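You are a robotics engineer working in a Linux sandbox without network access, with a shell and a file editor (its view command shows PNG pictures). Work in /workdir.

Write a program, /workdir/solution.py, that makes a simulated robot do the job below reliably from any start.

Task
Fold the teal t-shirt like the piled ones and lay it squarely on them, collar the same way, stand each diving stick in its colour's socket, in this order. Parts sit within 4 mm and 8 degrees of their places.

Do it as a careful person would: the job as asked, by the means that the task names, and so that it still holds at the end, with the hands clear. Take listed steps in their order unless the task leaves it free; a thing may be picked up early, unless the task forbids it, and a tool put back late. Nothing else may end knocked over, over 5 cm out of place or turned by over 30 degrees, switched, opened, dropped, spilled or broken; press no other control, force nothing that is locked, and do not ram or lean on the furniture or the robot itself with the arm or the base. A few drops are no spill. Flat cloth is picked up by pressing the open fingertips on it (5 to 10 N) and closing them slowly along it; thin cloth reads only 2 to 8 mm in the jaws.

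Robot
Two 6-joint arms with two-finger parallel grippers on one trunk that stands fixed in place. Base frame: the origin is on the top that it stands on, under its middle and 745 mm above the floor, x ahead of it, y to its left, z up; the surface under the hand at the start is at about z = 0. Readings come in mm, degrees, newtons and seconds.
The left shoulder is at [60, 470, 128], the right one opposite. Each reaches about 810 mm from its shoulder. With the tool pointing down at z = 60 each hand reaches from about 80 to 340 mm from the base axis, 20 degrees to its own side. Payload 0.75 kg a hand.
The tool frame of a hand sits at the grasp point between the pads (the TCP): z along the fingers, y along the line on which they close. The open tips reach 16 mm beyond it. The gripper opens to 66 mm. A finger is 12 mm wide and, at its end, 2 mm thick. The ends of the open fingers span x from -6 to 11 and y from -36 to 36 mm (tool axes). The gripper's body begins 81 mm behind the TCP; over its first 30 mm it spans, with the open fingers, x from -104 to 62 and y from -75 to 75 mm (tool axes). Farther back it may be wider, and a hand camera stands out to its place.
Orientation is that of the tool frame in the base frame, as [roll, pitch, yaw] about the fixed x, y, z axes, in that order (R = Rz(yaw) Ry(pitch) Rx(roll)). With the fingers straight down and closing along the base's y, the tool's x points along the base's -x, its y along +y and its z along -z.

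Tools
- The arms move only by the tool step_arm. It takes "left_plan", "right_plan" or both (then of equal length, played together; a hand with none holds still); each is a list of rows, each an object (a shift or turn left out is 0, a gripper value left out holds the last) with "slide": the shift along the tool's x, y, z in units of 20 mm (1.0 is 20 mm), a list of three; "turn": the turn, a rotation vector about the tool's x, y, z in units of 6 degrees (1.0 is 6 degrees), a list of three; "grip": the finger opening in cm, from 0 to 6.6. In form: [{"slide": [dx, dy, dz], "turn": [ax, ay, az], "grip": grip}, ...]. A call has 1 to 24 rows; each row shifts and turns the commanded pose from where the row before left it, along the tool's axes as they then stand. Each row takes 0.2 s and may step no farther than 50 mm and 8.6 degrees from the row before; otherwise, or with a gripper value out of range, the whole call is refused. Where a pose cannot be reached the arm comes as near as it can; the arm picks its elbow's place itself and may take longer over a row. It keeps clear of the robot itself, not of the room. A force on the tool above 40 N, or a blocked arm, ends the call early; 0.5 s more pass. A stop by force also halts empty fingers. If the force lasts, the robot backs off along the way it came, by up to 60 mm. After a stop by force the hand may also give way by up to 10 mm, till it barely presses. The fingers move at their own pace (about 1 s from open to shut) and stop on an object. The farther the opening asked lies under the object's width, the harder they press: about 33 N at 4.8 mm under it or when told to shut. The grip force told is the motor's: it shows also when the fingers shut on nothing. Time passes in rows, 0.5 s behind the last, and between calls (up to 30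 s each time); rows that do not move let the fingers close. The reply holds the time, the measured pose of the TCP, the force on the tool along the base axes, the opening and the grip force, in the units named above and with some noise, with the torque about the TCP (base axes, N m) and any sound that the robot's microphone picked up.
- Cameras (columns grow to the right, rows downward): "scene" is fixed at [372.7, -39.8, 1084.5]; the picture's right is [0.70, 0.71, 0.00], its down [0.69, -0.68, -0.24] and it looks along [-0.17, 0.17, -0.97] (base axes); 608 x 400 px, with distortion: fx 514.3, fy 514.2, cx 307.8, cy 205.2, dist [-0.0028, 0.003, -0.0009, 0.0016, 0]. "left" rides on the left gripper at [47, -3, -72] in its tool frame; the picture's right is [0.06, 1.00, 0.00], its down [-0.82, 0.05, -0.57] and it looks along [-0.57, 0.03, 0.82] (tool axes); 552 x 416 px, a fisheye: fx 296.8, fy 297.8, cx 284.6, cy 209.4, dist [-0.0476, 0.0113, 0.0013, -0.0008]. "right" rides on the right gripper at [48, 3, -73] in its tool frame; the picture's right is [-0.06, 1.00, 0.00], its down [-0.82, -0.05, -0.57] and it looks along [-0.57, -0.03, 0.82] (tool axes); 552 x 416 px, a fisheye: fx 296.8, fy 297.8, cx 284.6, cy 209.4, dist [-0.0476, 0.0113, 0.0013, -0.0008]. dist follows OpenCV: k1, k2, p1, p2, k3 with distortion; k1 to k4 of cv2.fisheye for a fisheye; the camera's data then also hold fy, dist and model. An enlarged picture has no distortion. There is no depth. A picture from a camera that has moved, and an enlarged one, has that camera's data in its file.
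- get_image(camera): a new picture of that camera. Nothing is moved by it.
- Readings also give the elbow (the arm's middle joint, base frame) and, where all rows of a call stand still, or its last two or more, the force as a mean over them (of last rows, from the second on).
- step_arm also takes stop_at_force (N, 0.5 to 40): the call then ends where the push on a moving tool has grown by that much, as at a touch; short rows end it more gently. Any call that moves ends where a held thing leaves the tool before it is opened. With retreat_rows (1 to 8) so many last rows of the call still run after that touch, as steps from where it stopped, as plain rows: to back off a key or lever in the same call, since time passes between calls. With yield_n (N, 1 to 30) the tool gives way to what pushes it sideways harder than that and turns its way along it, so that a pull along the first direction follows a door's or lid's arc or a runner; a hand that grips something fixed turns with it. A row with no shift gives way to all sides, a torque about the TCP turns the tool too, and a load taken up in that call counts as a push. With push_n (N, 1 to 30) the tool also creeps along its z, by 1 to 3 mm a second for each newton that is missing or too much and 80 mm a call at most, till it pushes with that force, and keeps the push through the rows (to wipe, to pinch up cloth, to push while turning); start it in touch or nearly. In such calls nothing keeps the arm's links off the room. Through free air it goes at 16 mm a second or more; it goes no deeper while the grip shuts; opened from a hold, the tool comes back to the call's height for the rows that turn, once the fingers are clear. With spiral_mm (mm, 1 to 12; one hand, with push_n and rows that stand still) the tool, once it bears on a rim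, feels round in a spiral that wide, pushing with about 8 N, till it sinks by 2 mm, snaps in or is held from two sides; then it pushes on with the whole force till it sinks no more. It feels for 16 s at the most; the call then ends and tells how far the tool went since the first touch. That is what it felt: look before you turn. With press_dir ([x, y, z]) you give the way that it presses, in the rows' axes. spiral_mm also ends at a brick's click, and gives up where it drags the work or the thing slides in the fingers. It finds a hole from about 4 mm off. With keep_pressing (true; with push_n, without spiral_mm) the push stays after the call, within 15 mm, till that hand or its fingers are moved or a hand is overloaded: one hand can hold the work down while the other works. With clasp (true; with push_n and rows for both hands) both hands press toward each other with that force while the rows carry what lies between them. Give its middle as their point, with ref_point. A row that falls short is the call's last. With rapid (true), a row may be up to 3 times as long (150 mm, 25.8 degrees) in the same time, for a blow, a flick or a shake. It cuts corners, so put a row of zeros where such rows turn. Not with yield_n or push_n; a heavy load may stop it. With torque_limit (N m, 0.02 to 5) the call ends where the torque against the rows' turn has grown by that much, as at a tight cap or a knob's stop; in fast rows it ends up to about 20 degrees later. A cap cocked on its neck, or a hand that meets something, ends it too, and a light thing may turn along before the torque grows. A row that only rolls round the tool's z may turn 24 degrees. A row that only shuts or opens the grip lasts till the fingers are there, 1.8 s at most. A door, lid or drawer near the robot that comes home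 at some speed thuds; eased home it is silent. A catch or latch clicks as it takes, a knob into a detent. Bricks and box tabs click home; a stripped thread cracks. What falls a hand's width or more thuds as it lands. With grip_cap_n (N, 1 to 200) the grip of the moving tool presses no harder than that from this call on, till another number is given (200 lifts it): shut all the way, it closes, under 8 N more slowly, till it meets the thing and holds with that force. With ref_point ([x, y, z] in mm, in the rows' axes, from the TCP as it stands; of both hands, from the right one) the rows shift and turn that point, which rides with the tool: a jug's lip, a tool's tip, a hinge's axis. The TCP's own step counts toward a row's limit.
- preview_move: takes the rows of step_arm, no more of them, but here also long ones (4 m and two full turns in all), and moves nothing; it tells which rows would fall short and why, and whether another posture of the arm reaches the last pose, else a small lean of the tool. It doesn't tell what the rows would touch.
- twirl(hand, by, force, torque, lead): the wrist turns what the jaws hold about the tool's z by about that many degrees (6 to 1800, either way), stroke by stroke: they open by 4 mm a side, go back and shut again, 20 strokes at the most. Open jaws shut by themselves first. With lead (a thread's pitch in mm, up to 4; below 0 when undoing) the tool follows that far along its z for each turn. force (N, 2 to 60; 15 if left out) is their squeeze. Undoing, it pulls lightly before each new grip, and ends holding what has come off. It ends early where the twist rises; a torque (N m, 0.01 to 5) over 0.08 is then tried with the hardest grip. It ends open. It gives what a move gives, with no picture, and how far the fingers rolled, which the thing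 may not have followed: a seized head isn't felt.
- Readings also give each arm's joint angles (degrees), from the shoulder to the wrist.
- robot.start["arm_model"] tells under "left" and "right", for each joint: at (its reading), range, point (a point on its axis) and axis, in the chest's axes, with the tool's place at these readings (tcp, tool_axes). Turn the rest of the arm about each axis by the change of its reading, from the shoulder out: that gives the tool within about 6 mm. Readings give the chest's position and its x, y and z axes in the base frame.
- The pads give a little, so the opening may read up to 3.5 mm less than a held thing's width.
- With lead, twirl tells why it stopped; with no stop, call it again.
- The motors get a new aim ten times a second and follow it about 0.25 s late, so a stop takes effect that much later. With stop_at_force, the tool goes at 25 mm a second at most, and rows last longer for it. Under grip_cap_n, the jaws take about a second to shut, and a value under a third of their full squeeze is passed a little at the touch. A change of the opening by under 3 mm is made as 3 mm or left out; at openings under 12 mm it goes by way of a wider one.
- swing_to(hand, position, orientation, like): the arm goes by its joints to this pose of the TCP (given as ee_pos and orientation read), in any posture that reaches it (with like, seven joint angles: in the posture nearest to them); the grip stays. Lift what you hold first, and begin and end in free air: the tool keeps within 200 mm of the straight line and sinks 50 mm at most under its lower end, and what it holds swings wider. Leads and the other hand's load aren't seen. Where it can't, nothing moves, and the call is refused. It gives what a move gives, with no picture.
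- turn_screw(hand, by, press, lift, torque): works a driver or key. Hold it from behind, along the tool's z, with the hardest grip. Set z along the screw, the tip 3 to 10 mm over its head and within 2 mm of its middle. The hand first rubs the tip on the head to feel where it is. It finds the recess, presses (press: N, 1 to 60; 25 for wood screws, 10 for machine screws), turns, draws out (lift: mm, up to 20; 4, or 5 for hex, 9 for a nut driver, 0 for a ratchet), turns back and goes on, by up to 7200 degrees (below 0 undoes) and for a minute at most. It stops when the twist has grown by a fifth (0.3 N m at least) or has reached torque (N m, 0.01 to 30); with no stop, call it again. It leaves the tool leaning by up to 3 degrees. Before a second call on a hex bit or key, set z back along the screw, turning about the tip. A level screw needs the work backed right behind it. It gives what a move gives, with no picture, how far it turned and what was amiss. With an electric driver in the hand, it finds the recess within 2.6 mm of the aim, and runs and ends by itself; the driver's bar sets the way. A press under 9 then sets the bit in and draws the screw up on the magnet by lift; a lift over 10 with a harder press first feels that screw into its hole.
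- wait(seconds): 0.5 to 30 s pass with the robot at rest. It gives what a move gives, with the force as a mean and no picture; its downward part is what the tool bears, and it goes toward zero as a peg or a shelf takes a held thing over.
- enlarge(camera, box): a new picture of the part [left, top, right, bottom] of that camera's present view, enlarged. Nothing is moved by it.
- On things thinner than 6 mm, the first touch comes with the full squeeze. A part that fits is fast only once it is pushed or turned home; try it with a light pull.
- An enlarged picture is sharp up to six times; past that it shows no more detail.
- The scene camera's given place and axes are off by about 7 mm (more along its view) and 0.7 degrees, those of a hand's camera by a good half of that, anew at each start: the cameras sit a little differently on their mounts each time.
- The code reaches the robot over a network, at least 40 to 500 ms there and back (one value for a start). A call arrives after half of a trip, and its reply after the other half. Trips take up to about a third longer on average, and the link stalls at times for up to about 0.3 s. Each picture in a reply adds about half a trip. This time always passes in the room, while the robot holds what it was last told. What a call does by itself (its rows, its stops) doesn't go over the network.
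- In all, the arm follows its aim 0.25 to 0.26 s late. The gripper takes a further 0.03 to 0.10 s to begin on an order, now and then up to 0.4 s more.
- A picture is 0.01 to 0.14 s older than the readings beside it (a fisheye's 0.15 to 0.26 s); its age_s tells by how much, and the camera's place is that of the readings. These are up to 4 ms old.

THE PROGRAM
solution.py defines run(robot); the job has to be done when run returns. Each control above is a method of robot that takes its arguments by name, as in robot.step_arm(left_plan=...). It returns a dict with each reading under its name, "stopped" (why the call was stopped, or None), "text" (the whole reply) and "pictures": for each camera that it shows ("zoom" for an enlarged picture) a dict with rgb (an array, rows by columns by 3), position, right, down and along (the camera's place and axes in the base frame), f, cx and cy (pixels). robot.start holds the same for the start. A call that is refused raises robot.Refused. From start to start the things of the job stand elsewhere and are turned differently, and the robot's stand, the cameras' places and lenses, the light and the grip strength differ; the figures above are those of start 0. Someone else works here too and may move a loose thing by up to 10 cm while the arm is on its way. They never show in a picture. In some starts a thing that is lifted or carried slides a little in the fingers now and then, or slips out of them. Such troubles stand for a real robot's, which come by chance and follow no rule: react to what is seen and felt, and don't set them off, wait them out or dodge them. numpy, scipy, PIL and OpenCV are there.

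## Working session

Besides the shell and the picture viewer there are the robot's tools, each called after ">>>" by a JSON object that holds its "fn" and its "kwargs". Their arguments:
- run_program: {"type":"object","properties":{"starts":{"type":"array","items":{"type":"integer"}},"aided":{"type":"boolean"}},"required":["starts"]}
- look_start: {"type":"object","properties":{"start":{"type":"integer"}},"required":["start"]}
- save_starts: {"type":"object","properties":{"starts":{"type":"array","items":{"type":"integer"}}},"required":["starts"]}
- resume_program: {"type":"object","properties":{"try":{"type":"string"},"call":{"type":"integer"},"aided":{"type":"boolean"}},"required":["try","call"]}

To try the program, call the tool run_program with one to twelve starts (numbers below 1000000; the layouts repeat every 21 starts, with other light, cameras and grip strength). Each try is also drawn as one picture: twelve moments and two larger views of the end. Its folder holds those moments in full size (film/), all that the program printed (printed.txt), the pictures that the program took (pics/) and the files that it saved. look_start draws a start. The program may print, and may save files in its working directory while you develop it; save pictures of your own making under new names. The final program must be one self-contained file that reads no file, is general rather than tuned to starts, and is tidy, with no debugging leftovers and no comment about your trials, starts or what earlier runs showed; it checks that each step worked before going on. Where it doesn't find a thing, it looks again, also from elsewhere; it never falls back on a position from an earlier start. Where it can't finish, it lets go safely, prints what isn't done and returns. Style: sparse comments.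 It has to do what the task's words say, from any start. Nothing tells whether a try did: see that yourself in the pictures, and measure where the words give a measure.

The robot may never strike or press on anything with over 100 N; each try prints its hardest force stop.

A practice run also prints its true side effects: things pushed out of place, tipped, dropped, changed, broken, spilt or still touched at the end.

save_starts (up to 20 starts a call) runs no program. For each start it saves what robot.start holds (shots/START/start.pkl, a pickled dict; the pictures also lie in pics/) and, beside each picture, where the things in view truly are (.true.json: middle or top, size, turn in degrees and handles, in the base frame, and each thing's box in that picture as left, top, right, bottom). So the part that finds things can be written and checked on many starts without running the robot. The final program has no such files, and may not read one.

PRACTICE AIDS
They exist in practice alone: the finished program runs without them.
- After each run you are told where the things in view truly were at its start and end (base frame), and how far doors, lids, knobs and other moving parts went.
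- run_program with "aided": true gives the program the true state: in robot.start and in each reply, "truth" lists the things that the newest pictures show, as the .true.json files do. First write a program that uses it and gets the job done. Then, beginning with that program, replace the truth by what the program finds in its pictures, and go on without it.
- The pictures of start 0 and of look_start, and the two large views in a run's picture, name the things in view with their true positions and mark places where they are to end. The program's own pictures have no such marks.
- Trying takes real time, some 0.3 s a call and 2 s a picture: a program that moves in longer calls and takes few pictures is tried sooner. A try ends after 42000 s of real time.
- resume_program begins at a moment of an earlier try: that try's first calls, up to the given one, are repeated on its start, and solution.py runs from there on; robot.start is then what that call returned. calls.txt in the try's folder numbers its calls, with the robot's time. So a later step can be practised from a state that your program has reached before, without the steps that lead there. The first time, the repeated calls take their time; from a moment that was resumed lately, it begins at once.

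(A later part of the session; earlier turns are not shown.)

```bash
cd /workdir/dev; sed -n 216,430p src/e_shirt.py
```

```text
            self.check_time(100000)  #D
            try:
                if hem is None or drapes >= 3 or fetches >= 3:
                    drapes = fetches = 0
                    self.draw_out()
                    self.lay_by_diagonal()
                elif (self.spare_reach(hem[0])[0] < -15
                      or not self.hands.gets_at("left", self.hands.spot(self.shirt, hem[0], 11), heading(hem[0] - hem[1]) - 90)):
                    fetches += 1
                    self.fetch(hem[0])
                else:
                    drapes += 1
                    self.lay_by_hem(hem)
            except Upset as upset:  #D
                self.rig.log('UPSET', upset)  #D
            except Upset:  #F
                self.look()
        raise Trouble("the t-shirt could not be spread out")

    def check_time(self, area=np.inf):  #D
        if time.time() - self.rig.t0 > 3600 and self.shirt.area < area: raise Trouble('dev time')  #D

    def follow(self, body, radius=30, turn=18):
        """The body's frame, moved along with the collar."""
        collar = find_collar(self.shirt, 75, 3.6, Frame(body.place(LENGTH, 0), body.angle), radius, turn)
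        self.rig.log('  follow', collar and body.local(collar.origin), collar and collar.angle - body.angle, find_collar.best)  #D
        s, w = body.local(self.shirt.outline).T  #D
        self.rig.log('  sides', [(int(w[abs(s - x) < 8].max()), int(w[abs(s - x) < 8].min())) for x in range(15, 420, 48) if (abs(s - x) < 8).any()], 's', s.min(), s.max())  #D
        if collar is None:
            return body
        angle = collar.angle if abs(wrap(collar.angle - body.angle)) > 18 else body.angle
        return Frame(collar.origin - bearing(angle) * LENGTH, angle)

    def persist(self, step, body):
        """Carry out a step of the folding; it is tried again where the shirt has merely moved or been missed."""
        for _ in range(3):
            area, middle = self.shirt.area, self.shirt.middle
            try:
                return step(body)
            except Upset as upset:  #D
                self.rig.log('UPSET', upset)  #D
            except Upset:  #F
                shift = self.look().middle - middle
                body = self.follow(Frame(body.origin + shift * (norm(shift) > 30), body.angle), 50, 40)
                if abs(self.shirt.area / area - 1) > 0.22:
                    break
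        self.lead = self.neck_point(Frame(body.place(LENGTH, 0), body.angle))
        raise Upset("the folding came undone")

    def fold_in(self, body, side, edge, line, least, height, back=0):
        """Turn the cloth at a point of the edge over the line w = line, and carry it at least that far past it."""
        depth = THIN_PINCH / 2 - 2
        s, w = body.local(self.hands.spot(self.shirt, edge, depth))
        free = side * (w - line) - THIN_PINCH / 2
        radius, middle = (free + max(free, least)) / 2, line - side * max(least - free, 0) / 2
        self.rig.log('FOLD', side, 'at', s, w, 'line', line, 'free', free, 'to', middle - side * radius)  #D
        arc = [at(body.place(max(s, 28) - back * (1 - share) / 2, middle + side * radius * share), z)
               for share, z in ((0.7, 14 + radius / 2), (0, 14 + radius * 0.75), (-0.7, height + radius * 0.35), (-1, height))]
        self.hands.transport(self.shirt, {"right": (edge, body.angle - side * 90)}, [arc], THIN_PINCH, depth, 28, True)

    def fold_flaps(self, body, edges, lines, leasts, height, backs=(0, 0)):
        folds = [fold for fold in zip((1, -1), edges, lines, leasts, backs) if fold[0] * (body.local(fold[1])[1] - fold[2]) > 26]
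        for fold in folds:
            self.fold_in(body, *fold[:4], height, fold[4])
        if folds:
            self.look(body.places([(95, 0), (325, 0)]))
            body = self.follow(body)
        return body

    def fold_sides(self, body):
        HEM_FOLD = V['line']  #D
        s, w = body.local(self.shirt.outline).T
        middle = np.clip((w[s < s.min() + 100].max() + w[s < s.min() + 100].min()) / 2, -10, 10)
        edges = [self.shirt.farthest(side * body.axes[1], np.abs(s - body.local(corner)[0] - V['first']) < 6) if V['first'] else corner
                 for side, corner in zip((1, -1), self.corners_toward(body, -1))]
        self.sleeves = np.maximum(self.sleeves, [(side * w[np.abs(s - SLEEVE_AT - 20) < 8]).max() for side in (1, -1)])
        return self.fold_flaps(body, edges, (middle + HEM_FOLD, middle - HEM_FOLD), (48, 48), 16)

    def fold_sleeves(self, body):
        """The sides have drawn the sleeves inward, so these are carried by the length they had lying flat."""
        s = body.local(self.shirt.outline)[:, 0]
        edges = [self.shirt.farthest(side * body.axes[1], np.abs(s - SLEEVE_AT) < 6) for side, SLEEVE_AT in zip((1, -1), V['at'])]
        self.rig.log('  sleeves', self.sleeves)  #D
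        return self.fold_flaps(body, edges, vec(V['sleeve']) * (1, -1), np.maximum(self.sleeves - THIN_PINCH + 2 - V['sleeve'], 70), 20, V['back'])

    def end_grips(self, frame, way, depth):
        """Grips for both hands at the shirt's near (-1) or far (1) end, and the s and w of the pinches."""
        s, w = frame.local(self.shirt.outline).T
        end = w[way * s > (way * s).max() - 55]
        middle, apart = (end.max() + end.min()) / 2, np.clip(np.ptp(end) / 2 - 20, 52, V['apart'])
        if np.ptp(end) < 105:
            raise Upset("the shirt's end is not square")
        grips = {hand: (self.shirt.farthest(way * frame.axes[0], np.abs(w - middle - side * apart) < 4),
                        frame.angle + 180 * (way > 0))
                 for hand, side in (("left", 1), ("right", -1))}
        return grips, *frame.local([self.hands.spot(self.shirt, edge, depth) for edge, _ in grips.values()]).T

    def draw_over(self, body, s, short):
        """The right hand draws the shirt over by its side, toward the left one."""
        edge = self.shirt.farthest(body.axes[1], np.abs(body.local(self.shirt.outline)[:, 0] - s) < 8)
        to = self.hands.spot(self.shirt, edge, 15)[:2] + body.axes[1] * min(short + 18, 55)
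        self.rig.log('NEARER', s, short)  #D
        self.hands.transport(self.shirt, {"right": (edge, body.angle + 90)}, [[at(to, 18), at(to, 16)]], 34, 15, 20)
        self.look(body.places([(95, 20), (325, 20)]))

    def bring_near_end(self, body, inward):
        for allowed in (5, 12, 18):
            _, s, w = self.end_grips(body, -1, 16)
            short = -self.spare_reach(body.place(s[0], w[0]))[0]
            if short < allowed:
                break
            self.draw_over(body, s[0] + inward, short)
            body = self.follow(body, 60)
        return body

    def fold_half(self, body):
        HEM_PINCH = V['hem']  #D
        short, depth = -self.spare_for_two(body)[1], HEM_PINCH / 2 - 2
        if short > 12:
            self.draw_over(body, LENGTH - 85, short)
            body = self.follow(body, 70)
        body = self.bring_near_end(body, 15)
        grips, s, w = self.end_grips(body, -1, depth)
        root = s + HEM_PINCH / 2
        run, shift = 2 * (CREASE - root), self.end_grips(body, 1, depth)[2].mean() - w.mean()
        self.rig.log('HALF', s, w, 'to', root + run, 'shift', shift)  #D
        arc = [self.in_reach(both(body, root + run * f, w + shift * f, 24 + run.mean() * z), 778)
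               for f, z in ((0.08, 0.12), (0.28, 0.31), (0.5, 0.38), (0.72, 0.31), (0.92, 0.13), (1, 0))]
        self.hands.transport(self.shirt, grips, [arc], HEM_PINCH, depth, 35, True)
        self.look([body.place(CREASE + 110, 0)])
        return self.follow(body)

    def lay_on_pile(self, collar, way, bias=(0, 0)):
        """Hang the folded shirt from its fold and draw it onto the pile.

        The frame collar lies between the neck's points; the fold is toward its near (-1) or far (1) side.
        """
        THICK_PINCH, SCOOP = V['over'], V['lean']  #D
        s, w = collar.local(self.shirt.outline).T
        end = w[way * s > (way * s).max() - 55]
        frame = Frame(collar.origin, collar.angle + heading((200, way * (end.max() + end.min()) / 2)))
        s, w = frame.local(self.shirt.outline).T
        length, width, level = (way * s).max(), np.ptp(w), np.min(self.shirt.height)
        depth = V['lip'] + THICK_PINCH / 2 * np.cos(np.radians(SCOOP))
        self.rig.log('TRANSFER', 'size', length, width, 'angle', frame.angle - collar.angle, 'bias', vec(bias))  #D
        if abs(length - PILE_LENGTH) > 50 or abs(width - PILE_WIDTH) > 50:
            raise Upset("the folded shirt is out of shape")
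        grips, s, w = self.end_grips(frame, way, depth)
        free = np.abs(s) - np.interp(SCOOP, (0, 30), (THICK_PINCH / 2, 6))
        onto = Frame(self.pile.place(bias[0], bias[1]), self.pile.angle)
        top, end = PILE_TOP + free + 45, free + (PILE_LENGTH - length) / 2 + 8
        lifting = [self.in_reach(both(frame, s - way * ahead, w, z), 750)
                   for ahead, z in ((35, level + 70), (80, level + 170), (100, top))] + [both(onto, 30, w, top)]
        laying = [both(onto, end * f, w, PILE_TOP + free * z) for f, z in ((0.2, 0.86), (0.5, 0.58), (0.76, 0.3))]
        laying.append(both(onto, end, w, PILE_TOP + 24))
        ways = [[lifting + [both(onto, start, w, top), both(onto, start, w, PILE_TOP + free + min(start * 0.6, 0))], laying]
                for start in (-V['behind'], -5, 15)]
        costs = [self.hands.plan(self.shirt, grips, legs, depth, True, SCOOP)[0] + 25 * i for i, legs in enumerate(ways)]
        self.rig.log('  grips', s, w, 'free', free, 'costs', vec(costs))  #D
        self.hands.transport(self.shirt, grips, ways[np.argmin(costs)], THICK_PINCH, depth, 30, True, SCOOP)
        self.look_at_pile()

    def turn_onto_pile(self, body):
        rig = self.rig
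        body = self.bring_near_end(body, 75)
        rig.move(right=park(rig, "right"))
        self.pile = self.hands.pile = find_pile(rig, self.pile.place(PILE_LENGTH / 2, 0))
        rig.move(left=(vec(250, 330, 280), aim(-40, 90), 66))
        self.lay_on_pile(Frame(body.place(LENGTH, 0), body.angle), -1)

    def judge(self):
        """Whether the shirt on the pile is well folded, whether it lies squarely, and how far its middle is off."""
        shirt, size = self.shirt, vec(PILE_LENGTH, PILE_WIDTH)
        frame = squared(shirt.outline, self.pile.angle)[0]
        own, placed = frame.local(shirt.outline), self.pile.local(shirt.outline) - (PILE_LENGTH / 2, 0)
        overhang = np.r_[placed.max(0), -placed.min(0)] - np.tile(size / 2, 2)
        collar = find_collar(shirt, 75, 4.0, Frame(frame.origin, frame.angle + 180), 45, 20)
        self.rig.log('RESULT', 'size', np.ptp(own, axis=0), 'overhang far,left,near,right', overhang, 'angle', frame.angle - self.pile.angle, 'collar', collar and frame.local(collar.origin), find_collar.best, 'face', face_up(shirt))  #D
        self.rig.log('   TRUE', self.rig.truth.get('teal t-shirt'), self.rig.truth.get('folded white t-shirt'))  #D
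        for swing, slant in ((-50, 55), (0, 62)): look_at(self.rig, 'left', at(self.pile.place(115, 0), 55), 270, swing, slant, lowest=110); self.rig.log('oblique')  #D
        self.rig.move(left=(vec(250, 330, 280), aim(-40, 90), 66))  #D
        neat = face_up(shirt) and (np.abs(np.ptp(own, axis=0) - size) < 27).all()
        square = overhang.max() < 15 and overhang.min() > -20 and abs(wrap(frame.angle - self.pile.angle)) < 6
        return neat, square, (placed.max(0) + placed.min(0)) / 2

    def square_up(self):
        """Lay the shirt on the pile anew until it lies squarely; tells whether it is done."""
        bias = vec(0, 0)
        for tries_left in (2, 1, 0):
            neat, square, off = self.judge()
            if not neat or square or not tries_left:
                return neat and square
            if time.time() - self.rig.t0 > 3000: raise Trouble('dev time')  #D
            bias = np.clip(bias - 0.7 * off, -25, 25)
            self.lay_on_pile(self.pile, 1, bias)

    def run(self):
        for _ in range(3):
            try:
                body, self.sleeves = self.spread(), vec(0, 0)
                for step in (self.fold_sides, self.fold_sleeves, self.fold_half, self.turn_onto_pile):
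                    body = self.persist(step, body)
                if self.square_up():
                    return
                self.lead = self.neck_point(Frame(self.pile.origin, self.pile.angle + 180))
            except Upset as upset:  #D
                self.rig.log('UPSET', upset)  #D
            except Upset:  #F
                self.look()
            if time.time() - self.rig.t0 > 2200: raise Trouble('dev time')  #D
        raise Trouble("the t-shirt does not lie neatly on the pile")
```

```bash
cd /workdir/dev; cat src/c_sight.py src/b_marks.py
```

```text
# ---------------------------------------------------------------- seeing the shirts

DESK = Grid((-100, -780), (660, 460), 2.0)
PILE_LENGTH, PILE_WIDTH, PILE_TOP = 229.0, 189.0, 42.0
NECKLINE = (0, 20, 35, 49, 60, 150), (0, 2, 8, 17, 8, -36)
NECK_DEPTH, NECK_POINT = 17.0, 49.0


def mosaic(views, grid, z):
    """Top view pieced together from the steepest sight of each spot, and where there is one."""
    rgb, best = np.zeros((*grid.shape, 3), np.float32), np.full(grid.shape, 0.55)
    for view in views:
        part, seen = view.top(grid, z)
        eye = view.pose()[0]
        steep = seen * (eye[2] - z) / np.hypot(norm(grid.xy - eye[:2], axis=2), eye[2] - z)
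        better = steep > best
        rgb[better], best[better] = part[better], steep[better]
    return rgb, best > 0.55


def even(outline, step=2.0):
    """A closed outline, smoothed, counter-clockwise and with evenly spaced points."""
    ring = sum(np.roll(outline, i, 0) for i in (-1, 0, 1)) / 3
    if cv2.contourArea(ring.astype(np.float32), oriented=True) < 0:
        ring = ring[::-1]
    ring = np.vstack([ring, ring[:1]])
    run = np.r_[0, np.cumsum(norm(np.diff(ring, axis=0), axis=1))]
    return np.column_stack([np.interp(np.arange(0, run[-1], step), run, ring[:, i]) for i in (0, 1)])


class Blob:
    """A thing's outline in a top view."""

    def __init__(self, outline, rgb, seen):
        self.rgb, self.seen, self.mask, self.outline = rgb, seen, DESK.fill(outline), even(outline)
        self.middle, self.area = DESK.xy[self.mask].mean(0), self.mask.sum() * DESK.step ** 2
        inside = cv2.erode(seen.astype(np.uint8), DESK.disc(10)) > 0
        self.cut = outline[~inside[tuple(DESK.pixels(outline).T[::-1])]]
        inner, outer = (cv2.distanceTransform(m.astype(np.uint8), cv2.DIST_L2, 5) for m in (self.mask, ~self.mask))
        self.depths = (inner - outer) * DESK.step

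    def depth(self, p):
        return self.depths[tuple(DESK.pixels(p)[::-1])]

    def farthest(self, way, among=None):
        points = self.outline if among is None else self.outline[among]
        reach = points @ way
        middle = np.median(points[reach > reach.max() - 4], 0)
        return points[np.argmin(norm(points - middle, axis=1))]

    def inset(self, p, depth):
        """The place nearest to p that lies that far inside the outline."""
        places = DESK.xy[self.depths >= min(depth, self.depths.max())]
        distances = norm(places - p, axis=1)
        return places[distances < distances.min() + 1].mean(0)

    def corners(self, bluntest=0.41, size=60):
        """Outline indices of the convex corners, with the share of a disc that each one fills."""
        disc = DESK.disc(size).astype(np.float32)
        cover = cv2.filter2D(self.mask.astype(np.float32), -1, disc / disc.sum())
        share = cover[tuple(DESK.pixels(self.outline).T[::-1])]
        share = sum(np.roll(share, i) for i in range(-2, 3)) / 5 + np.linspace(0, 1e-4, len(share))
        least = np.min([np.roll(share, i) for i in range(-17, 18) if i], 0)
        return [(i, share[i]) for i in np.flatnonzero((share < least) & (share < bluntest))]

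    def stretch(self, i, j):
        """The outline from index i on to index j."""
        return np.roll(self.outline, -i, 0)[:(j - i) % len(self.outline) + 1]


def survey(rig, hand, spots, select, z, others=()):
    """Pictures from above until the thing that select() picks is seen whole; None if it is nowhere."""
    views, spots, others, blob = [], list(spots), list(others), None
    for _ in range(10):
        views += [v for v in (look_at(rig, hand, at(spot, np.min(z)), 400) for spot in spots) if v is not None]
        blob = select(views, *mosaic(views, DESK, z))
        if blob is not None and len(blob.cut) > 2 and len(views) < 7:
            spots = [blob.cut[np.argmin(norm(blob.cut - blob.cut.mean(0), axis=1))] + [7 * len(views), 0]]
        elif blob is None and others:
            spots = [others.pop(0)]
        else:
            break
    if blob is not None:
        blob.views, blob.height = views, z
        pickle.dump((np.clip(blob.rgb, 0, 255).astype(np.uint8), blob.outline, rig.truth.get('teal t-shirt'), np.min(z)), open(f's{rig.calls:03d}.pkl', 'wb'))  #D
        rig.log('survey', hand, len(views), 'area', round(blob.area), 'cut', len(blob.cut))  #D
    return blob


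def pick_shirt(views, rgb, seen):
    mask = tidy(coloured(rgb, "teal") & seen, DESK, 6, 10)
    blobs = [Blob(o, rgb, seen) for o in DESK.outlines(mask)[:4] if len(o) > 100]
    dark = [b for b in blobs if np.median(rgb[b.mask].max(1)) < 190 and b.middle[0] < 580 and b.area > 2500]
    return dark[0] if dark else None


def revised(shirt, view, z):
    """The shirt's outline brought up to date with a close view of a part of it."""
    rgb, seen = view.top(DESK, z)
    eye, teal = view.pose()[0], coloured(rgb, "teal")
    seen &= (norm(DESK.xy - eye[:2], axis=2) < 2.2 * (eye[2] - z)) & (teal | (rgb.max(2) > 70))
    outlines = DESK.outlines(tidy(np.where(seen, teal, shirt.mask), DESK, 6, 10))
    return Blob(outlines[0], rgb, seen) if outlines else shirt


def find_peak(shirt):
    """The corner to lift a heap by: a sharp one that stands apart from the others, as the neck's points do."""
    corners = [(shirt.outline[i], share) for i, share in shirt.corners()]

    def merit(corner):
        apart = min([norm(p - corner[0]) for p, _ in corners if p is not corner[0]] + [130])
        return apart / 1200 + norm(corner[0] - shirt.middle) / 1500 - corner[1]

    find_peak.merits = sorted(round(merit(c), 3) for c in corners)[::-1]  #D
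    return max(corners, key=merit)[0] if corners else shirt.farthest(vec(1, -1))


def find_hem(shirt, lane, right_corner=None):
    """The hem's left and right corner: the ends of a long straight edge on the near side."""
    best, hem = np.inf, None
    for (i, first), (j, second) in itertools.permutations(shirt.corners(), 2):
        edge = shirt.stretch(i, j)
        chord = edge[-1] - edge[0]
        bend = np.abs((edge - edge[0]) @ left_of(unit(chord))).max()
        skew = abs(wrap(heading(chord) + 90 - lane.angle))
        expected = right_corner is None or norm(edge[-1] - right_corner) < 90
        if expected and 215 < norm(chord) < 335 and bend < 50 and skew < 60 and shirt.area > 60000:
            cost = (lane.local(edge[[0, -1]])[:, 0].mean() / 60 + (first + second) * 6 + bend / 30 + skew / 40
                    + abs(norm(chord) - 295) / 40)
            if cost < best:
                best, hem = cost, (edge[0], edge[-1])
    return hem


def find_collar(shirt, span, limit, near=None, radius=0.0, turn=0.0):
    """Frame between the neck's two points, facing out of the shirt; None if the outline has no such shape.

    The neckline and the shoulders are matched as far as span to either side, anywhere or close to the frame near.
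    """
    w = np.r_[2:62:4, 66:span:8]
    shape = np.tile(np.interp(w, *NECKLINE), 2) + 1j * np.r_[w, -w]
    ring = shirt.outline @ (1, 1j)
    outward = np.angle((np.roll(ring, -25) - np.roll(ring, 25)) / 1j, deg=True)
    i, twist, out = np.mgrid[:len(ring), -12:13:2, -3:4:3].reshape(3, -1)
    angles = outward[i] + twist
    ways = np.exp(1j * np.radians(angles))
    middles = ring[i] + ways * out
    allowed = np.ones(len(i), bool) if near is None else (
        (abs(middles + ways * NECK_DEPTH - complex(*near.origin)) < radius) & (abs(wrap(angles - near.angle)) < turn))
    points = (middles[allowed, None] + ways[allowed, None] * shape - complex(*DESK.low)) / DESK.step
    costs = np.minimum(np.abs(map_coordinates(shirt.depths, [points.real, points.imag], order=1, cval=8)), 8).mean(1)
    find_collar.best = costs.min(initial=np.inf)  #D
    if costs.min(initial=np.inf) > limit:
        return None
    best = np.flatnonzero(allowed)[costs.argmin()]
    origin = middles[best] + ways[best] * NECK_DEPTH
    return Frame((origin.real, origin.imag), angles[best])


def sun_print(rgb, seen):
    return tidy(coloured(rgb, "yellow") & seen, DESK, 30, 1)


def face_up(shirt):
    return (coloured(shirt.rgb, "yellow") & (shirt.depths > 12)).sum() * DESK.step ** 2 > 1500


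def pick_pile(views, rgb, seen):
    """The pale blob round a yellow print."""
    _, saturation, value = cv2.cvtColor(rgb, cv2.COLOR_RGB2HSV).transpose(2, 0, 1)
    for sun in DESK.outlines(sun_print(rgb, seen))[:3]:
        middle, _, length, width, _ = measure(sun)
        radius = norm(DESK.xy - middle, axis=2)
        about = seen & (radius > 55) & (radius < 110) & ~coloured(rgb, "teal")
        if not 45 < width < length + 1 < 100 or about.sum() < 3000:
            continue
        white, wood = np.percentile(saturation[about], 25), np.median(saturation[seen & (radius > 150)])
        pale = seen & (saturation < (white + wood) / 2) & (value > 0.55 * np.median(value[about]))
        mask = tidy(tidy((pale & (radius < 215)) | (radius < 46), DESK, 4, 16), DESK, 30, 1)
        for outline in DESK.outlines(mask):
            if white < wood - 0.1 and DESK.fill(outline)[radius < 3].all():
                blob = Blob(outline, rgb, seen)
                blob.print = middle
                return blob
    return None


def squared(outline, angle):
    """Frame at the middle of the near edge of the rectangle that fits an outline, and its length and width."""
    def sides(a):
        s, w = Frame((0, 0), a).local(outline).T
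        return np.percentile(s, [6, 90]), np.percentile(w, [10, 90]), s, w

    def misfit(a):
        (near, far), (right, left), s, w = sides(a)
        return np.minimum(np.abs([s - near, s - far, w - right, w - left]).min(0), 8).mean()

    angle = min(angle + np.arange(-30, 30, 0.5), key=misfit)
    (near, far), (right, left), _, _ = sides(angle)
    return Frame(Frame((0, 0), angle).place(near, (right + left) / 2), angle), far - near, left - right


def find_pile(rig, spot=vec(220, 80)):
    """The pile's frame: it starts in the middle of the collar edge and runs toward the fold."""
    for _ in range(4):
        blob = survey(rig, "left", [spot], pick_pile, PILE_TOP - 10, [(220, -60), (200, 220), (350, 80), (250, -220)])
        if blob is None:
            break
        frame, length, width = squared(blob.outline, heading(blob.print - blob.middle))
        rig.log('pile', frame.place(length / 2, 0), frame.angle, length, width, rig.truth.get('folded white t-shirt'))  #D
        if norm(blob.middle - spot) < 70 and abs(length - PILE_LENGTH) < 40 and abs(width - PILE_WIDTH) < 30:
            return Frame(frame.place(length + 5 - PILE_LENGTH, 0), frame.angle)
        spot = blob.middle + (0, 0 if norm(blob.middle - spot) > 30 else 45)
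    raise Trouble("the pile was not found")


def table_edge(views):
    """How far ahead the table ends."""
    strip = Grid((420, -620), (660, -20), 2.0)
    rgb, seen = mosaic(views, strip, 0)
    steps = norm(rgb[4:] - rgb[:-4], axis=2) * (seen[4:] & seen[:-4])
    strength = np.minimum(steps, 60).sum(1) / np.maximum((seen[4:] & seen[:-4]).sum(1), 40)
    return strip.xy[np.argmax(strength) + 2, 0, 0] if strength.max() > 22 else 600.0


# ---------------------------------------------------------------- sticks, sockets, calibration

STICKS = ("purple", "green", "pink", "yellow", "blue", "red")
STICK_LENGTH, STICK_AXIS, SOCKET_TOP, SOCKET_MIDDLE = 120.0, 8.0, 36.0, 22.0
BENCH = Grid((60, -180), (620, 680), 1.0)


def whole_blobs(rgb, seen, grid, colour, gaps):
    """Measures of the blobs of a colour that nothing cuts off."""
    inside = cv2.erode(seen.astype(np.uint8), grid.disc(5)) > 0
    outlines = grid.outlines(tidy(coloured(rgb, colour) & seen, grid, 3, gaps))
    return [measure(o) for o in outlines if len(o) > 40 and inside[tuple(grid.pixels(o).T[::-1])].all()]


def lying_sticks(view, slack=0.1, grid=BENCH):
    """Middle and direction of each stick that lies in full view."""
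    rgb, seen = view.top(grid, STICK_AXIS)
    found = {}
    for colour in STICKS:
        mask = tidy(coloured(rgb, colour) & seen, grid, 5, 1)
        parts = [o for o in grid.outlines(mask) if len(o) > 40 and measure(o)[3] < 45][:7]
        inside = cv2.erode(seen.astype(np.uint8), grid.disc(5)) > 0
        best = slack
        for count in (1, 2, 3):
            for group in itertools.combinations(parts, count):
                outline = np.vstack(group)
                middle, along, length, width, area = measure(outline)
                filled = sum(measure(o)[4] for o in group) / max(area, 1)
                miss = abs(length / (STICK_LENGTH + 2) - 1)
                if (miss < best and 11 < width < 45 and filled > 0.68
                        and inside[tuple(grid.pixels(outline).T[::-1])].all()):
                    best, found[colour] = miss, (middle, along)
    return found


def sockets(view, grid=BENCH):
    """Middle of each socket in view: a round blob of colour beside others of its kind."""
    rgb, seen = view.top(grid, SOCKET_MIDDLE)
    blobs = [(colour, middle) for colour in STICKS
             for middle, _, length, width, _ in whole_blobs(rgb, seen, grid, colour, 13)
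             if 23 < width < 42 and length < 85]
    mates = lambda p, colour: {c for c, q in blobs if c != colour and 38 < norm(p - q) < 80}
    return {c: p for c, p in sorted(blobs, key=lambda b: len(mates(b[1], b[0]))) if len(mates(p, c)) >= 2}


def sightings(view, slack):
    marks = {("stick", c): at(p, STICK_AXIS) for c, (p, _) in lying_sticks(view, slack).items()}
    marks.update({("socket", c): at(p, SOCKET_MIDDLE) for c, p in sockets(view).items()})
    return marks


def adjust(arms, views, slack):
    """Bundle adjustment of both arms' errors and of the sticks' and sockets' places."""
    seen = [sightings(view, slack) for view in views]
    names = sorted({name for marks in seen for name in marks})
    if not names:
        return {}, dict.fromkeys(arms, 0)
    guess = vec([np.median([marks[n] for marks in seen if n in marks], 0) for n in names])
    data = [(view, [names.index(n) for n in marks], view.pixels(list(marks.values())),
             vec([0.5 if n[0] == "socket" else 1 for n in marks])[:, None]) for view, marks in zip(views, seen) if marks]
    spread = np.tile(vec(1.0, 0.7, 1.0, 2.5, 1.5, 2.0, 2.0, 2.0, 2.0, 0.3, 0.3, 0.3), 2)
    freedom = vec([[40, 40, 3 if n[0] == "socket" else 0.4] for n in names])

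    def unpack(x):
        return dict(zip(arms, (x[:24] * spread).reshape(2, 12))), guess + x[24:].reshape(-1, 3) * freedom

    def misses(x):
        errors, points = unpack(x)
        pixels = np.concatenate([((view.pixels(points[i], view.pose(errors[view.arm.name])) - uv) * weight).ravel()
                                 for view, i, uv, weight in data]) / 0.6
        return np.r_[np.sign(pixels) * np.sqrt(4 * np.log1p(pixels ** 2 / 4)), x]

    x = np.r_[np.concatenate([arm.error for arm in arms.values()]) / spread, np.zeros(guess.size)]
    r = least_squares(misses, x, max_nfev=40)  #D
    x = r.x  #D
    x = least_squares(misses, x, max_nfev=40).x  #F
    errors, points = unpack(x)
    for name, arm in arms.items():
        arm.error = errors[name]
    adjust.fit, adjust.spread = r, spread  #D
    counts = {h: sum(len(i) for view, i, _, _ in data if view.arm.name == h) for h in arms}
    return dict(zip(names, points)), counts


def park(rig, hand):
    arm = rig.arms[hand]
    place = arm.shoulder * [1, 1, 0] + vec(170, 130 * np.sign(arm.shoulder[1]), 280)
    return place, aim(arm.toward(place), 90), 66


def look_at(rig, hand, target, distance, swing=0.0, slant=0.0, roll=0.0, lowest=150):
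    """Picture of a target, from as near the asked viewpoint as the arm gets; None if there is none."""
    arm = rig.arms[hand]
    for more, farther in sorted(itertools.product(range(0, 45, 5), range(-90, 200, 30)),
                                key=lambda o: o[0] + abs(o[1]) / 4):
        pose = viewing_pose(arm, target, distance + farther, swing, slant + more, roll)
        if pose[0][2] > lowest and arm.easy(pose):
            rig.move(**{hand: (*pose, 66)}, rest=1)
            return rig.look(hand)
    return None


def calibrate(rig):
    """The joints read some degrees off: find by how much from pictures taken in different postures."""
    rig.move(right=park(rig, "right"))
    views, marks = [], {}
    for spot in ((380, 320, 0), (400, 120, 0), (300, 480, 0), (300, 200, 0)):
        views.append(look_at(rig, "left", spot, 380, slant=10))
        marks.update(sightings(views[-1], 0.15))
        if len(marks) >= 10:
            break
    if len(marks) < 3:
        raise Trouble("the diving sticks and their stand were not found")
    middle = at(np.mean(list(marks.values()), 0), 10)
    for viewpoint in ((330, 0, 10, -70), (300, -60, 35, -20), (250, 0, 40, 0), (300, 60, 35, 20),
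                      (330, 0, 10, 70), (330, 0, 0, 140)):
        views.append(look_at(rig, "left", middle, *viewpoint))
    rig.move(left=park(rig, "left"))
    for viewpoint in ((700, 0, 55, 0), (480, -20, 50, -40), (420, 0, 40, 0), (360, 0, 50, 0), (480, 20, 50, 40),
                      (430, 0, 45, 90), (600, 0, 50, 60)):
        views.append(look_at(rig, "right", middle, *viewpoint))
    views = [view for view in views if view is not None]
    for slack in (0.2, 0.08):
        marks, counts = adjust(rig.arms, views, slack)
    rig.log('calibrated', counts, *[a.error for a in rig.arms.values()], 'res', np.median(np.abs(adjust.fit.fun[:-60])))  #D
    if rig.truth:  #D
        SOCK = {'purple': (-50, -25), 'green': (-50, 25), 'pink': (0, -25), 'yellow': (0, 25), 'blue': (50, -25), 'red': (50, 25)}  #D
        rig.log('  mark errors', [(p - (rig.truth[n[1] + ' diving stick']['centre'] if n[0] == 'stick' else vec(rig.truth['diving stick stand']['centre']) + [*SOCK[n[1]], 4])).round(0).astype(int).tolist() for n, p in marks.items()])  #D
    return marks
```

```bash
cd /workdir/dev; cat src/f_sticks.py
```

```text
# ---------------------------------------------------------------- standing the sticks

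GRIP_FROM_MIDDLE, STICK_OPENING, BORE = 42.0, 36.0, 10.6


def column(p, top, radius):
    return [vec(*(p[:2] + radius * bearing(a)), z) for z in np.arange(top, 0, -18) for a in range(0, 360, 60)]


def socket_mouth(view, colour, near, radius=45):
    """Middle of the coloured ring round a socket's empty bore; None if no such ring is near."""
    grid = Grid(near - radius, near + radius, 0.5)
    mask = coloured(view.top(grid, SOCKET_TOP)[0], colour, 0.75).astype(np.float32)
    r = np.hypot(*np.mgrid[-20:20.1:0.5, -20:20.1:0.5])
    rim, bore, beyond = (r > BORE) & (r < BORE + 3), r < BORE, (r > 18) & (r < 20)
    kernel = rim / rim.sum() - bore / bore.sum() - 0.2 * beyond / beyond.sum()
    fit = cv2.filter2D(mask, -1, kernel.astype(np.float32), borderType=cv2.BORDER_CONSTANT)
    socket_mouth.fit = fit.max()  #D
    best = grid.xy.reshape(-1, 2)[fit.argmax()]
    return grid.xy[(fit > fit.max() - 0.04) & (norm(grid.xy - best, axis=2) < 5)].mean(0) if fit.max() > 0.42 else None


def end_of_stick(view, rim, outward):
    """Line of sight to the edge of a held stick's end, looked for round the place rim; None if it is not clear."""
    eye = view.pose()[0]
    across = unit(np.cross(outward, rim - eye))
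    ahead = unit(np.cross(rim - eye, across))
    t, u = np.mgrid[-15:11:0.25, -20:20:0.25]
    rgb = view.sample(rim + t[..., None] * ahead + u[..., None] * across)[0]
    inner = (abs(t + 7.5) < 4.5) & (abs(u) < 4)
    inner &= np.ptp(rgb, axis=2) >= np.median(np.ptp(rgb[inner], axis=1))
    hue, saturation, _ = cv2.cvtColor(np.median(rgb[inner], 0)[None, None], cv2.COLOR_RGB2HSV)[0, 0]
    hsv = cv2.cvtColor(rgb, cv2.COLOR_RGB2HSV)
    like = (abs(wrap(hsv[..., 0] - hue)) < 18 - 11 * saturation) & (hsv[..., 1] > 0.6 * saturation) & (abs(u) < 16)
    like = cv2.morphologyEx(cv2.medianBlur(like.astype(np.uint8), 7), cv2.MORPH_OPEN, np.ones((1, 17)))
    over_band, over_specks = (cv2.morphologyEx(like, cv2.MORPH_CLOSE, np.ones((n, 1))) for n in (25, 9))
    labels = cv2.connectedComponents(np.where(t < -1, over_band, over_specks))[1]
    body = labels == 1 + np.bincount(labels[inner], minlength=2)[1:].argmax()
    end_of_stick.dbg = (rgb, body)  #D
    end = t[body].max(initial=-15)
    if saturation < 0.2 or not -10 < end < 9 or not (body & (t < end - 4)).any():
        return None
    return unit(rim + ahead * end + across * u[body & (abs(t - end + 4) < 2)].mean() - eye)


def stick_in_hand(view, foot, axis):
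    """Foot and direction of the held stick, fitted to where its two ends show in the picture."""
    eye = view.pose()[0]
    across = unit(np.cross(axis, eye - foot))
    basis, lever = vec(axis, np.cross(across, axis), across), STICK_LENGTH / 2 + GRIP_FROM_MIDDLE

    def placed(x):
        lean = unit(axis + x[3:] * (0.06, 0.035) @ basis[1:])
        return foot + axis * lever + x[:3] * (6, 2.5, 2) @ basis - lean * lever, lean

    def rims(x):
        end, lean = placed(x)
        return end + basis[1] * STICK_AXIS, end + lean * STICK_LENGTH - basis[1] * STICK_AXIS

    rays = [end_of_stick(view, rim, axis * sign) for rim, sign in zip(rims(np.zeros(5)), (-1, 1))]
    stick_in_hand.ends = [ray is not None for ray in rays]  #D
    stick_in_hand.dbg = [(end_of_stick(view, rim, axis * sign), end_of_stick.dbg)[1] for rim, sign in zip(rims(np.zeros(5)), (-1, 1))]  #D
    fit = least_squares(lambda x: np.hstack([x] + [np.cross(rim - eye, ray) / 0.5 for rim, ray in zip(rims(x), rays)
                                                   if ray is not None]), np.zeros(5))
    return placed(fit.x)


class StickJob:
    """What is known of the sticks and their sockets, and the steps to stand them."""

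    def __init__(self, rig, marks, pile):
        self.rig, self.arm, self.pile = rig, rig.arms["left"], pile
        self.holes = {c: p[:2] for (kind, c), p in marks.items() if kind == "socket"}
        self.lying = {c: (p[:2], vec(0, 1)) for (kind, c), p in marks.items() if kind == "stick"}
        self.standing = set()

    def obstacles(self, but):
        points = column(self.arm.shoulder, 130, 75) + column(vec(0, 0), 500, 25)
        for colour, p in self.holes.items():
            points += column(p, SOCKET_TOP, 15) + (column(p, STICK_LENGTH + 6, 9) if colour in self.standing else [])
        for colour, (p, along) in self.lying.items():
            points += [at(p + along * s + left_of(along) * w, z) for s in range(-60, 61, 12)
                       for w, z in ((-9, 8), (0, 16), (9, 8)) if colour != but]
        if self.pile is not None:
            points += [at(self.pile.place(s, w), PILE_TOP + 45) for s in np.linspace(0, PILE_LENGTH, 9)
                       for w in np.linspace(-PILE_WIDTH / 2, PILE_WIDTH / 2, 7)]
        return vec(points)

    def note_sticks(self, view):
        lying = {c: stick for c, stick in lying_sticks(view).items() if c not in self.standing}
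        self.lying.update(lying)
        return lying

    def note_sockets(self, seen):
        """The stand is rigid, so the sockets out of sight move with those that were seen."""
        both = [c for c in seen if c in self.holes]
        if both:
            old, new = (vec([places[c] for c in both]) @ (1, 1j) for places in (self.holes, seen))
            twist = np.angle(np.vdot(old - old.mean(), new - new.mean())) if len(both) > 1 else 0.0
            for colour, p in self.holes.items():
                moved = (complex(*p) - old.mean()) * np.exp(1j * twist) + new.mean()
                self.holes[colour] = vec(moved.real, moved.imag)
        self.holes.update(seen)

    def mouths(self, view, radius):
        seen = {c: socket_mouth(view, c, self.holes.get(c, self.stand()), radius) for c in STICKS if c not in self.standing}
        return {c: p for c, p in seen.items() if p is not None}

    def stand(self):
        return np.mean(list(self.holes.values()), 0) if self.holes else vec(270, 350)

    def find_socket(self, colour):
        for roll, shift in ((0, (0, 0)), (60, (0, 0)), (0, (60, 0)), (0, (0, -110)), (0, (0, 110)), (0, (-60, 0))):
            view = look_at(self.rig, "left", at(self.holes.get(colour, self.stand()) + shift, SOCKET_TOP), 290,
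                           roll=roll, lowest=200)
            seen = self.mouths(view, 150) if view is not None else {}
            self.note_sockets(seen)
            if colour in seen:
                return True
        return False

    def find_stick(self, colour):
        """Look at a lying stick from above, searching the table if it is not where it was."""
        spots = [self.lying[colour][0]] * 2 if colour in self.lying else []
        spots += [self.stand() + (90, 0), (420, 330), (420, 130), (280, 520), (400, -30), (200, 250), (200, 130),
                  (130, 330), (400, -200)]
        for i, spot in enumerate(spots):
            for _ in range(2):
                view = look_at(self.rig, "left", at(spot, STICK_AXIS), 270 if i < 2 else 340, roll=50 * (i == 1), lowest=180)
                if view is None or colour not in self.note_sticks(view):
                    break
                if norm(self.lying[colour][0] - spot) < 70:
                    return True
                spot = self.lying[colour][0]
        return False

    def upright(self, colour, held, foot, points):
        """Clearance and tool frame of the best way to stand the held stick in its socket."""
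        best = (-np.inf, None)
        for azimuth in range(-180, 180, 10):
            frame = spin("z", azimuth) @ held
            low, high = ((at(self.holes[colour], z) - frame @ foot, frame) for z in (4, 150))
            if self.arm.easy(low, -5) and self.arm.inverse(high) is not None:
                score = (min(clearance(low, points, STICK_OPENING), self.arm.room(*low), 20)
                         - np.abs(self.arm.inverse(low)[[3, 5]]).sum() / 60 - 8 * (not self.arm.easy(high, 10)))
                best = max(best, (score, frame), key=lambda option: option[0])
        return best

    def plan(self, colour):
        """Grasp near one end with the fingers leaning along the stick, so that they lean when it stands too."""
        middle, along = self.lying[colour]
        points, options = self.obstacles(colour), []
        for top, dip in itertools.product((along, -along), (45, 55, 65, 75)):
            pose = by_tips(at(middle + top * (GRIP_FROM_MIDDLE - 5), 5), aim(heading(-top), dip))
            if self.arm.easy(pose, 10) and self.arm.easy((pose[0] + UP * 60, pose[1]), 10):
                foot = pose[1].T @ (at(middle - top * STICK_LENGTH / 2, STICK_AXIS) - pose[0])
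                score, _ = self.upright(colour, aim(0, dip + 90), foot, points)
                options.append((min(score, clearance(pose, points, STICK_OPENING)) - (dip - 45) / 5, top, pose))
        self.rig.log('plan', colour, [round(o[0]) if np.isfinite(o[0]) else None for o in options])  #D
        best = max(options, key=lambda option: option[0], default=[-np.inf])
        return best[1:] if np.isfinite(best[0]) else None

    def holding(self):
        return 10 < self.rig.width("left") < 24

    def still_there(self, colour, top):
        """Whether the end of the stick that is about to be grasped shows where it was seen."""
        view, end = self.rig.look("left"), self.lying[colour][0] + top * STICK_LENGTH / 2
        shares = []
        for ahead, heights in ((0, (5, 8, 11)), (22, (0, 2, 4))):
            rgb, seen = view.sample(vec([[at(end + top * ahead + left_of(top) * w, z) for w in range(-4, 5, 2)] for z in heights]))
            shares.append((coloured(rgb, colour, 0.75) & seen).mean())
        self.rig.log('  there', colour, vec(shares) * 100)  #D
        return shares[0] > 0.4 > shares[1]

    def pick(self, colour, wary):
        """Returns the held stick's foot and direction in the tool's axes; None if it was not taken."""
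        rig, plan = self.rig, self.plan(colour)
        if plan is None:
            return None
        top, (p, frame) = plan
        rig.move(left=[(at(p, 190), frame, STICK_OPENING), (p + UP * 14, frame)])
        rig.settle(2.5, 2, left=(p + UP * 14, frame))
        rig.state('over', ['left'])  #D
        if wary and not self.still_there(colour, top):
            rig.move(left=(at(p, 170), frame))
            return None
        for _ in range(3):
            rig.step({"left": [row()] * 7}, push_n=6, press_dir=(frame.T @ -UP).tolist())
            rig.state('touch', ['left'])  #D
            if rig.tips("left")[2] < 12:
                break
        rig.grip(["left"], 0, 1)
        rig.state('shut', ['left'])  #D
        p, frame = rig.pose("left")
        level = unit(np.cross(frame[:, 1], UP))
        axis = frame.T @ level * np.sign(level[:2] @ top)
        foot = frame.T @ (at(self.lying[colour][0] - top * STICK_LENGTH / 2, rig.tips("left")[2] + 1) - p) * [1, 0, 1]
        if not self.holding():
            rig.grip(["left"], STICK_OPENING, 1)
        rig.move(left=(at(p, 170), frame))
        rig.state('lifted', ['left'])  #D
        return (foot, axis) if self.holding() else None

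    def hover(self, colour, foot, axis):
        """Hold the stick upright beside its socket and see where both are; a doubtful sight is taken anew.

        Returns the tool's frame and the stick's foot and axis; no frame if the stick has slid or the socket is lost.
        """
        rig = self.rig
        for aside in (22, 36 + 8j, 24 - 14j, 22):
            side = unit(vec(0, 1, 0) - axis * axis[1])
            frame = self.upright(colour, vec(np.cross(side, axis), side, axis), foot, self.obstacles(colour))[1]
            if frame is None:
                break
            here, off = rig.pose("left"), complex(*unit(frame[:2] @ (vec(-47, 0, 72) + foot))) * aside
            goal = at(self.holes[colour] + (off.real, off.imag), 142) - frame @ foot, frame
            rig.move(left=[(at(here[0], max(here[0][2], 250)), here[1]), (goal[0] + UP * 15, frame), goal])
            rig.settle(4, 2, left=goal)
            rig.state('high', ['left'])  #D
            if not self.holding():
                break
            view, (p, now) = rig.look("left"), rig.pose("left")
            end, lean = stick_in_hand(view, p + now @ foot, now @ axis)
            rig.log('  in hand', end - p - now @ foot, np.degrees(norm(lean - now @ axis)), stick_in_hand.ends)  #D
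            mouth = socket_mouth(view, colour, self.holes[colour])
            mouth = socket_mouth(view, colour, self.holes[colour], 140) if mouth is None else mouth
            rig.log('  mouth', None if mouth is None else mouth - self.holes[colour], socket_mouth.fit)  #D
            if mouth is not None:
                shift = norm(mouth - self.holes[colour])
                self.note_sockets({colour: mouth})
                if shift < 10 and norm(end - p - now @ foot) < 7 and np.degrees(norm(lean - now @ axis)) < 3:
                    foot, axis = now.T @ (end - p), now.T @ lean
                    return turned(np.degrees(np.cross(frame @ axis, UP))) @ frame, foot, axis
        return None, foot, axis

    def insert(self, colour, foot, axis):
        rig = self.rig
        for _ in range(3):
            frame, foot, axis = self.hover(colour, foot, axis)
            if frame is None:
                break
            sight = frame @ (foot - (47, 0, -72))
            for _ in range(2):
                goal = at(self.holes[colour], SOCKET_TOP + 8) - frame @ foot, frame
                rig.move(left=(goal[0] + UP * 6, frame))
                rig.settle(1.0, 3, left=goal)
                self.log_hover(colour, goal, foot)  #D
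                height = rim = self.press(frame, foot)
                if SOCKET_TOP - 10 < rim and self.holding():
                    rig.step({"left": [row((0, 0, 0))] * 4}, push_n=6, spiral_mm=6, press_dir=(frame.T @ -UP).tolist())
                    rig.log('  spiral', rig.last['text'][-420:].replace('\n', ' '))  #D
                    height = self.press(frame, foot)
                if not self.holding():
                    return False
                if height < 17:
                    p, now = rig.pose("left")
                    rig.grip(["left"], STICK_OPENING, 1)
                    rig.move(left=[(p - now[:, 2] * 40 + UP * 10, now), (at(p - now[:, 2] * 50, 220), now)])
                    return True
                if height < SOCKET_TOP - 10:
                    break
                foot = foot - frame.T @ sight / sight[2] * np.clip(rim - SOCKET_TOP, -8, 8)
            rig.move(left=(rig.pose("left")[0] + UP * 60, frame))
        self.lay_down(colour)
        return False

    def log_hover(self, colour, goal, foot):  #D
        rig = self.rig  #D
        if not rig.truth: return  #D
        rig.look('left')  #D
        SOCK = {'purple': (-50, -25), 'green': (-50, 25), 'pink': (0, -25), 'yellow': (0, 25), 'blue': (50, -25), 'red': (50, 25)}  #D
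        st, t = rig.truth['diving stick stand'], rig.truth[colour + ' diving stick']  #D
        p, now = rig.pose('left')  #D
        rig.log('  low', 'off', (p + now @ foot) - at(self.holes[colour], SOCKET_TOP), 'TRUE', t['centre'][:2] - vec(st['centre'][:2]) - spin('z', wrap(st['yaw'], 90))[:2, :2] @ SOCK[colour], t['foot_top_z'][0] - 36, 'tilt', t['tilt'], 'cam', unit((now @ (vec(47, 0, -72) - foot))[:2]))  #D

    def press(self, frame, foot):
        """Press the held stick gently down till it sinks no more; returns the height of its foot."""
        height = np.inf
        for _ in range(5):
            self.rig.step({"left": [row()] * 8}, push_n=5, press_dir=(frame.T @ -UP).tolist())
            p, now = self.rig.pose("left")
            before, height = height, (p + now @ foot)[2]
            self.rig.log('  pressed', height, 'xy', (p + now @ foot)[:2], self.rig.force('left'), self.rig.width('left'))  #D
            if height < 9 or height > before - 2:
                break
        return height

    def lay_down(self, colour):
        """Put a stick that is still in the hand back where it lay."""
        rig = self.rig
        plan = self.plan(colour) if self.holding() else None
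        if plan is not None:
            p, frame = plan[1]
            here = rig.pose("left")
            rig.move(left=[(at(here[0], 260), here[1]), (at(p, 200), frame), (p + UP * 25, frame)])
            rig.step({"left": [row()] * 12}, push_n=3, press_dir=(frame.T @ -UP).tolist())
            rig.grip(["left"], STICK_OPENING, 1)
            rig.move(left=(at(p, 190), frame))

    def check(self):
        """Forget the sticks whose tops do not show above their sockets."""
        unseen = set(self.standing)
        for roll in (0, 60, -60):
            view = look_at(self.rig, "left", at(self.stand(), 100), 230, roll=roll, lowest=220) if unseen else None
            for colour in list(unseen) if view is not None else []:
                grid = Grid(self.holes[colour] - 14, self.holes[colour] + 14, 1)
                mask, disc = coloured(view.top(grid, STICK_LENGTH + 6)[0], colour, 0.75), grid.disc(10)
                cover = cv2.filter2D(mask.astype(np.float32), -1, disc / disc.sum())[5:-5, 5:-5].max()
                self.rig.log('check', colour, float(cover) * 100)  #D
                if cover > 0.9:
                    unseen.remove(colour)
        self.standing -= unseen

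    def stand_up(self, colour):
        for tries_left in (2, 1, 0):
            known = colour in self.holes and tries_left == 2
            if not (known or self.find_socket(colour)) or not self.find_stick(colour):
                return
            held = self.pick(colour, wary=tries_left > 0)
            if held is not None and self.insert(colour, *held):
                self.standing.add(colour)
                self.lying.pop(colour)
                return

    def run(self):
        for _ in range(3):
            for colour in ("pink", "yellow", "green", "purple", "red", "blue"):
                if colour not in self.standing:
                    self.stand_up(colour)
            self.check()
            if len(self.standing) == len(STICKS):
                return
            if time.time() - self.rig.t0 > 5900: break  #D
        raise Trouble("not standing in their sockets: the " + ", ".join(set(STICKS) - self.standing) + " stick")
```

```bash
cd /workdir/dev; cat t_judge.py; cat ed.py; cat build.py; wc -l fake3.py; cat fake3.py | head -220
```

```text
from top import *
for run in sys.argv[1:]:
  for k,pile,b,t in results(run):
    s,w=pile.local(b.outline).T; mid=(np.percentile(w,90)+np.percentile(w,10))/2
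    over=vec(s.max()-229,w.max()-94.5,-s.min(),-w.min()-94.5)
    c=find_collar(b,75,9,Frame(pile.place(0,mid),pile.angle+180),55,30)
    yel=coloured(b.rgb,'yellow')&b.mask; sun=pile.local(DESK.xy[yel].mean(0))
    inner=(b.depths>8)&~(cv2.dilate(yel.astype(np.uint8),DESK.disc(14))>0)&(pile.local(DESK.xy)[...,0]>65)
    g=cv2.GaussianBlur(b.rgb[...,1],(0,0),1.0); dark=(cv2.morphologyEx(g,cv2.MORPH_CLOSE,DESK.disc(22))-g)/np.median(g[inner])
    body=[np.percentile(x,q) for x in (w[(s>30)&(s<215)&(w>0)],-w[(s>30)&(s<215)&(w<0)]) for q in (50,100)]
    print(k,'over',over.round().astype(int).tolist(),'size',int(np.ptp(s)),int(np.ptp(w)),'fill %.2f'%(b.area/np.ptp(s)/np.ptp(w)),'cover %.2f'%((b.mask&(np.abs(pile.local(DESK.xy)-(114.5,0))<(114.5,94.5)).all(2)).sum()*4/229/189),
      'collar',c and (int(pile.local(c.origin)[1]-mid),int(wrap(c.angle-pile.angle-180))),'%.1f'%find_collar.best,'sun',int(sun[1]-mid),int(yel.sum()*4),'crease',int((dark[inner]>0.2).sum()*4),'stick',int(body[1]-body[0]),int(body[3]-body[2]))
def sub(f,a,b):
    s=open('/workdir/dev/src/'+f).read(); assert s.count(a)==1,(f,a,s.count(a)); open('/workdir/dev/src/'+f,'w').write(s.replace(a,b))
def cut(f,a,b,new):
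    s=open('/workdir/dev/src/'+f).read(); i=s.index(a); j=s.index(b,i) if b else len(s); open('/workdir/dev/src/'+f,'w').write(s[:i]+new+s[j:])
A,B,C,D,E,F,Z='a_core.py b_marks.py c_sight.py d_cloth.py e_shirt.py f_sticks.py z_main.py'.split()
"""build.py [final] : joins src/*.py into solution.py; lines tagged #D are for development, #F for the final file"""
import sys,glob,re
final='final' in sys.argv; extra=[a for a in sys.argv[1:] if a.endswith('.py')]
src=''.join(open(f).read() for f in sorted(glob.glob('/workdir/dev/src/*.py'))+extra)
out=[]
for l in src.split('\n'):
    if l.endswith('#D'):
        if not final: out.append(l)
    elif l.endswith('#F'):
        if final: out.append(l[:-2].rstrip())
    else: out.append(l)
txt='\n'.join(out)
if final: txt=re.sub(r'\n{3,}(?=[ ]+\S)','\n\n',re.sub(r'\n{4,}','\n\n\n',txt))
open('/workdir/solution.py','w').write(txt)
if not final: open('/workdir/dev/sol.py','w').write(txt)
30 fake3.py
"""fake3.py K.. : dry run of the whole job with a staged polygon for the cloth"""
import sys,os,inspect; sys.path.insert(0,'/workdir/dev')
import sol; from sol import *
from fake2 import Fake
def go(k):
    d=f'/tmp/fake_start{k}'; os.system(f'rm -rf {d}'); os.makedirs(d); os.chdir(d); f=Fake(k); f.start['truth']=[]
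    t=f.T['teal t-shirt']; c=vec(t['centre'][:2]); F=Frame(c,heading(vec(t['neck'][:2])-c))
    f.poly=F.places([(135,0),(60,80),(-60,100),(-120,60),(-120,-30),(-60,-80),(70,-70)]); f.cloth=lambda s:s.poly; f.folds=0
    sym=lambda h:h+[(s,-w) for s,w in h[::-1]]; neck=[(401,60),(410,49),(402,35),(395,20),(393,0.1)]
    def release(self,hands,opening,*a):
        st={x.function:x.frame for x in inspect.stack()}; job=st['run'].f_locals['shirt']
        if 'draw_out' in st: f.poly=job.bed.places([(15,0),(-200,65),(-410,75),(-440,-10),(-280,-55),(-275,-105),(-45,-50)])
        elif 'lay_by_diagonal' in st: f.poly=job.slant.places([(-22,0),(425,0),(440,170),(360,220),(330,160),(135,255)])
        elif "fetch" in st: f.poly=f.poly+st["fetch"].f_locals["way"]*1.15
        elif 'lay_by_hem' in st: f.poly=Frame(job.lane.place(18,0),job.lane.angle).places(sym([(-18,150),(230,150),(221,192),(320,230),(357,150)]+neck))
        elif 'fold_in' in st:
            f.folds+=1; hem=f.folds>=2; sl=f.folds>=4
            if f.folds%2==0: f.poly=Frame(job.lane.place(18,0),job.lane.angle).places(sym([(-18,72 if hem else 150)]+([(387,88)] if sl else [(230,150),(221,192),(320,230),(357,150)])+neck))
        elif 'draw_over' in st: f.poly=f.poly+job.lane.axes[1]*35*((abs(job.lane.local(f.poly)[:,:1]-st['draw_over'].f_locals['s'])<150)|('fold_half' not in st))
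        elif 'fold_half' in st: f.poly=Frame(job.lane.place(18,0),job.lane.angle).places(sym([(180,88),(387,88)]+neck))
        elif 'lay_on_pile' in st: f.poly=job.pile.places([(414-s,w) for s,w in sym([(188,92),(387,88)]+neck)]); f.done=True
        old(self,hands,opening,*a)
    Hands.release=release; sol.face_up=lambda s:getattr(f,'done',False); StickJob.still_there=lambda *a:True
    gi=f.get_image; f.get_image=lambda camera:{'pictures':gi(camera)['pictures']}
    if 'sticks' not in sys.argv: StickJob.run=lambda s:None
    else: ShirtJob.run=lambda s:None; f.cloth=None; ShirtJob.look=lambda s,x=None:type('B',(),{'views':[]})
    sol.run(f); print(k,'end',f.c['t'],getattr(f,'done',0),flush=True)
old=Hands.release
if __name__=='__main__':
    for k in [int(a) for a in sys.argv[1:] if a.isdigit()]: go(k)
```

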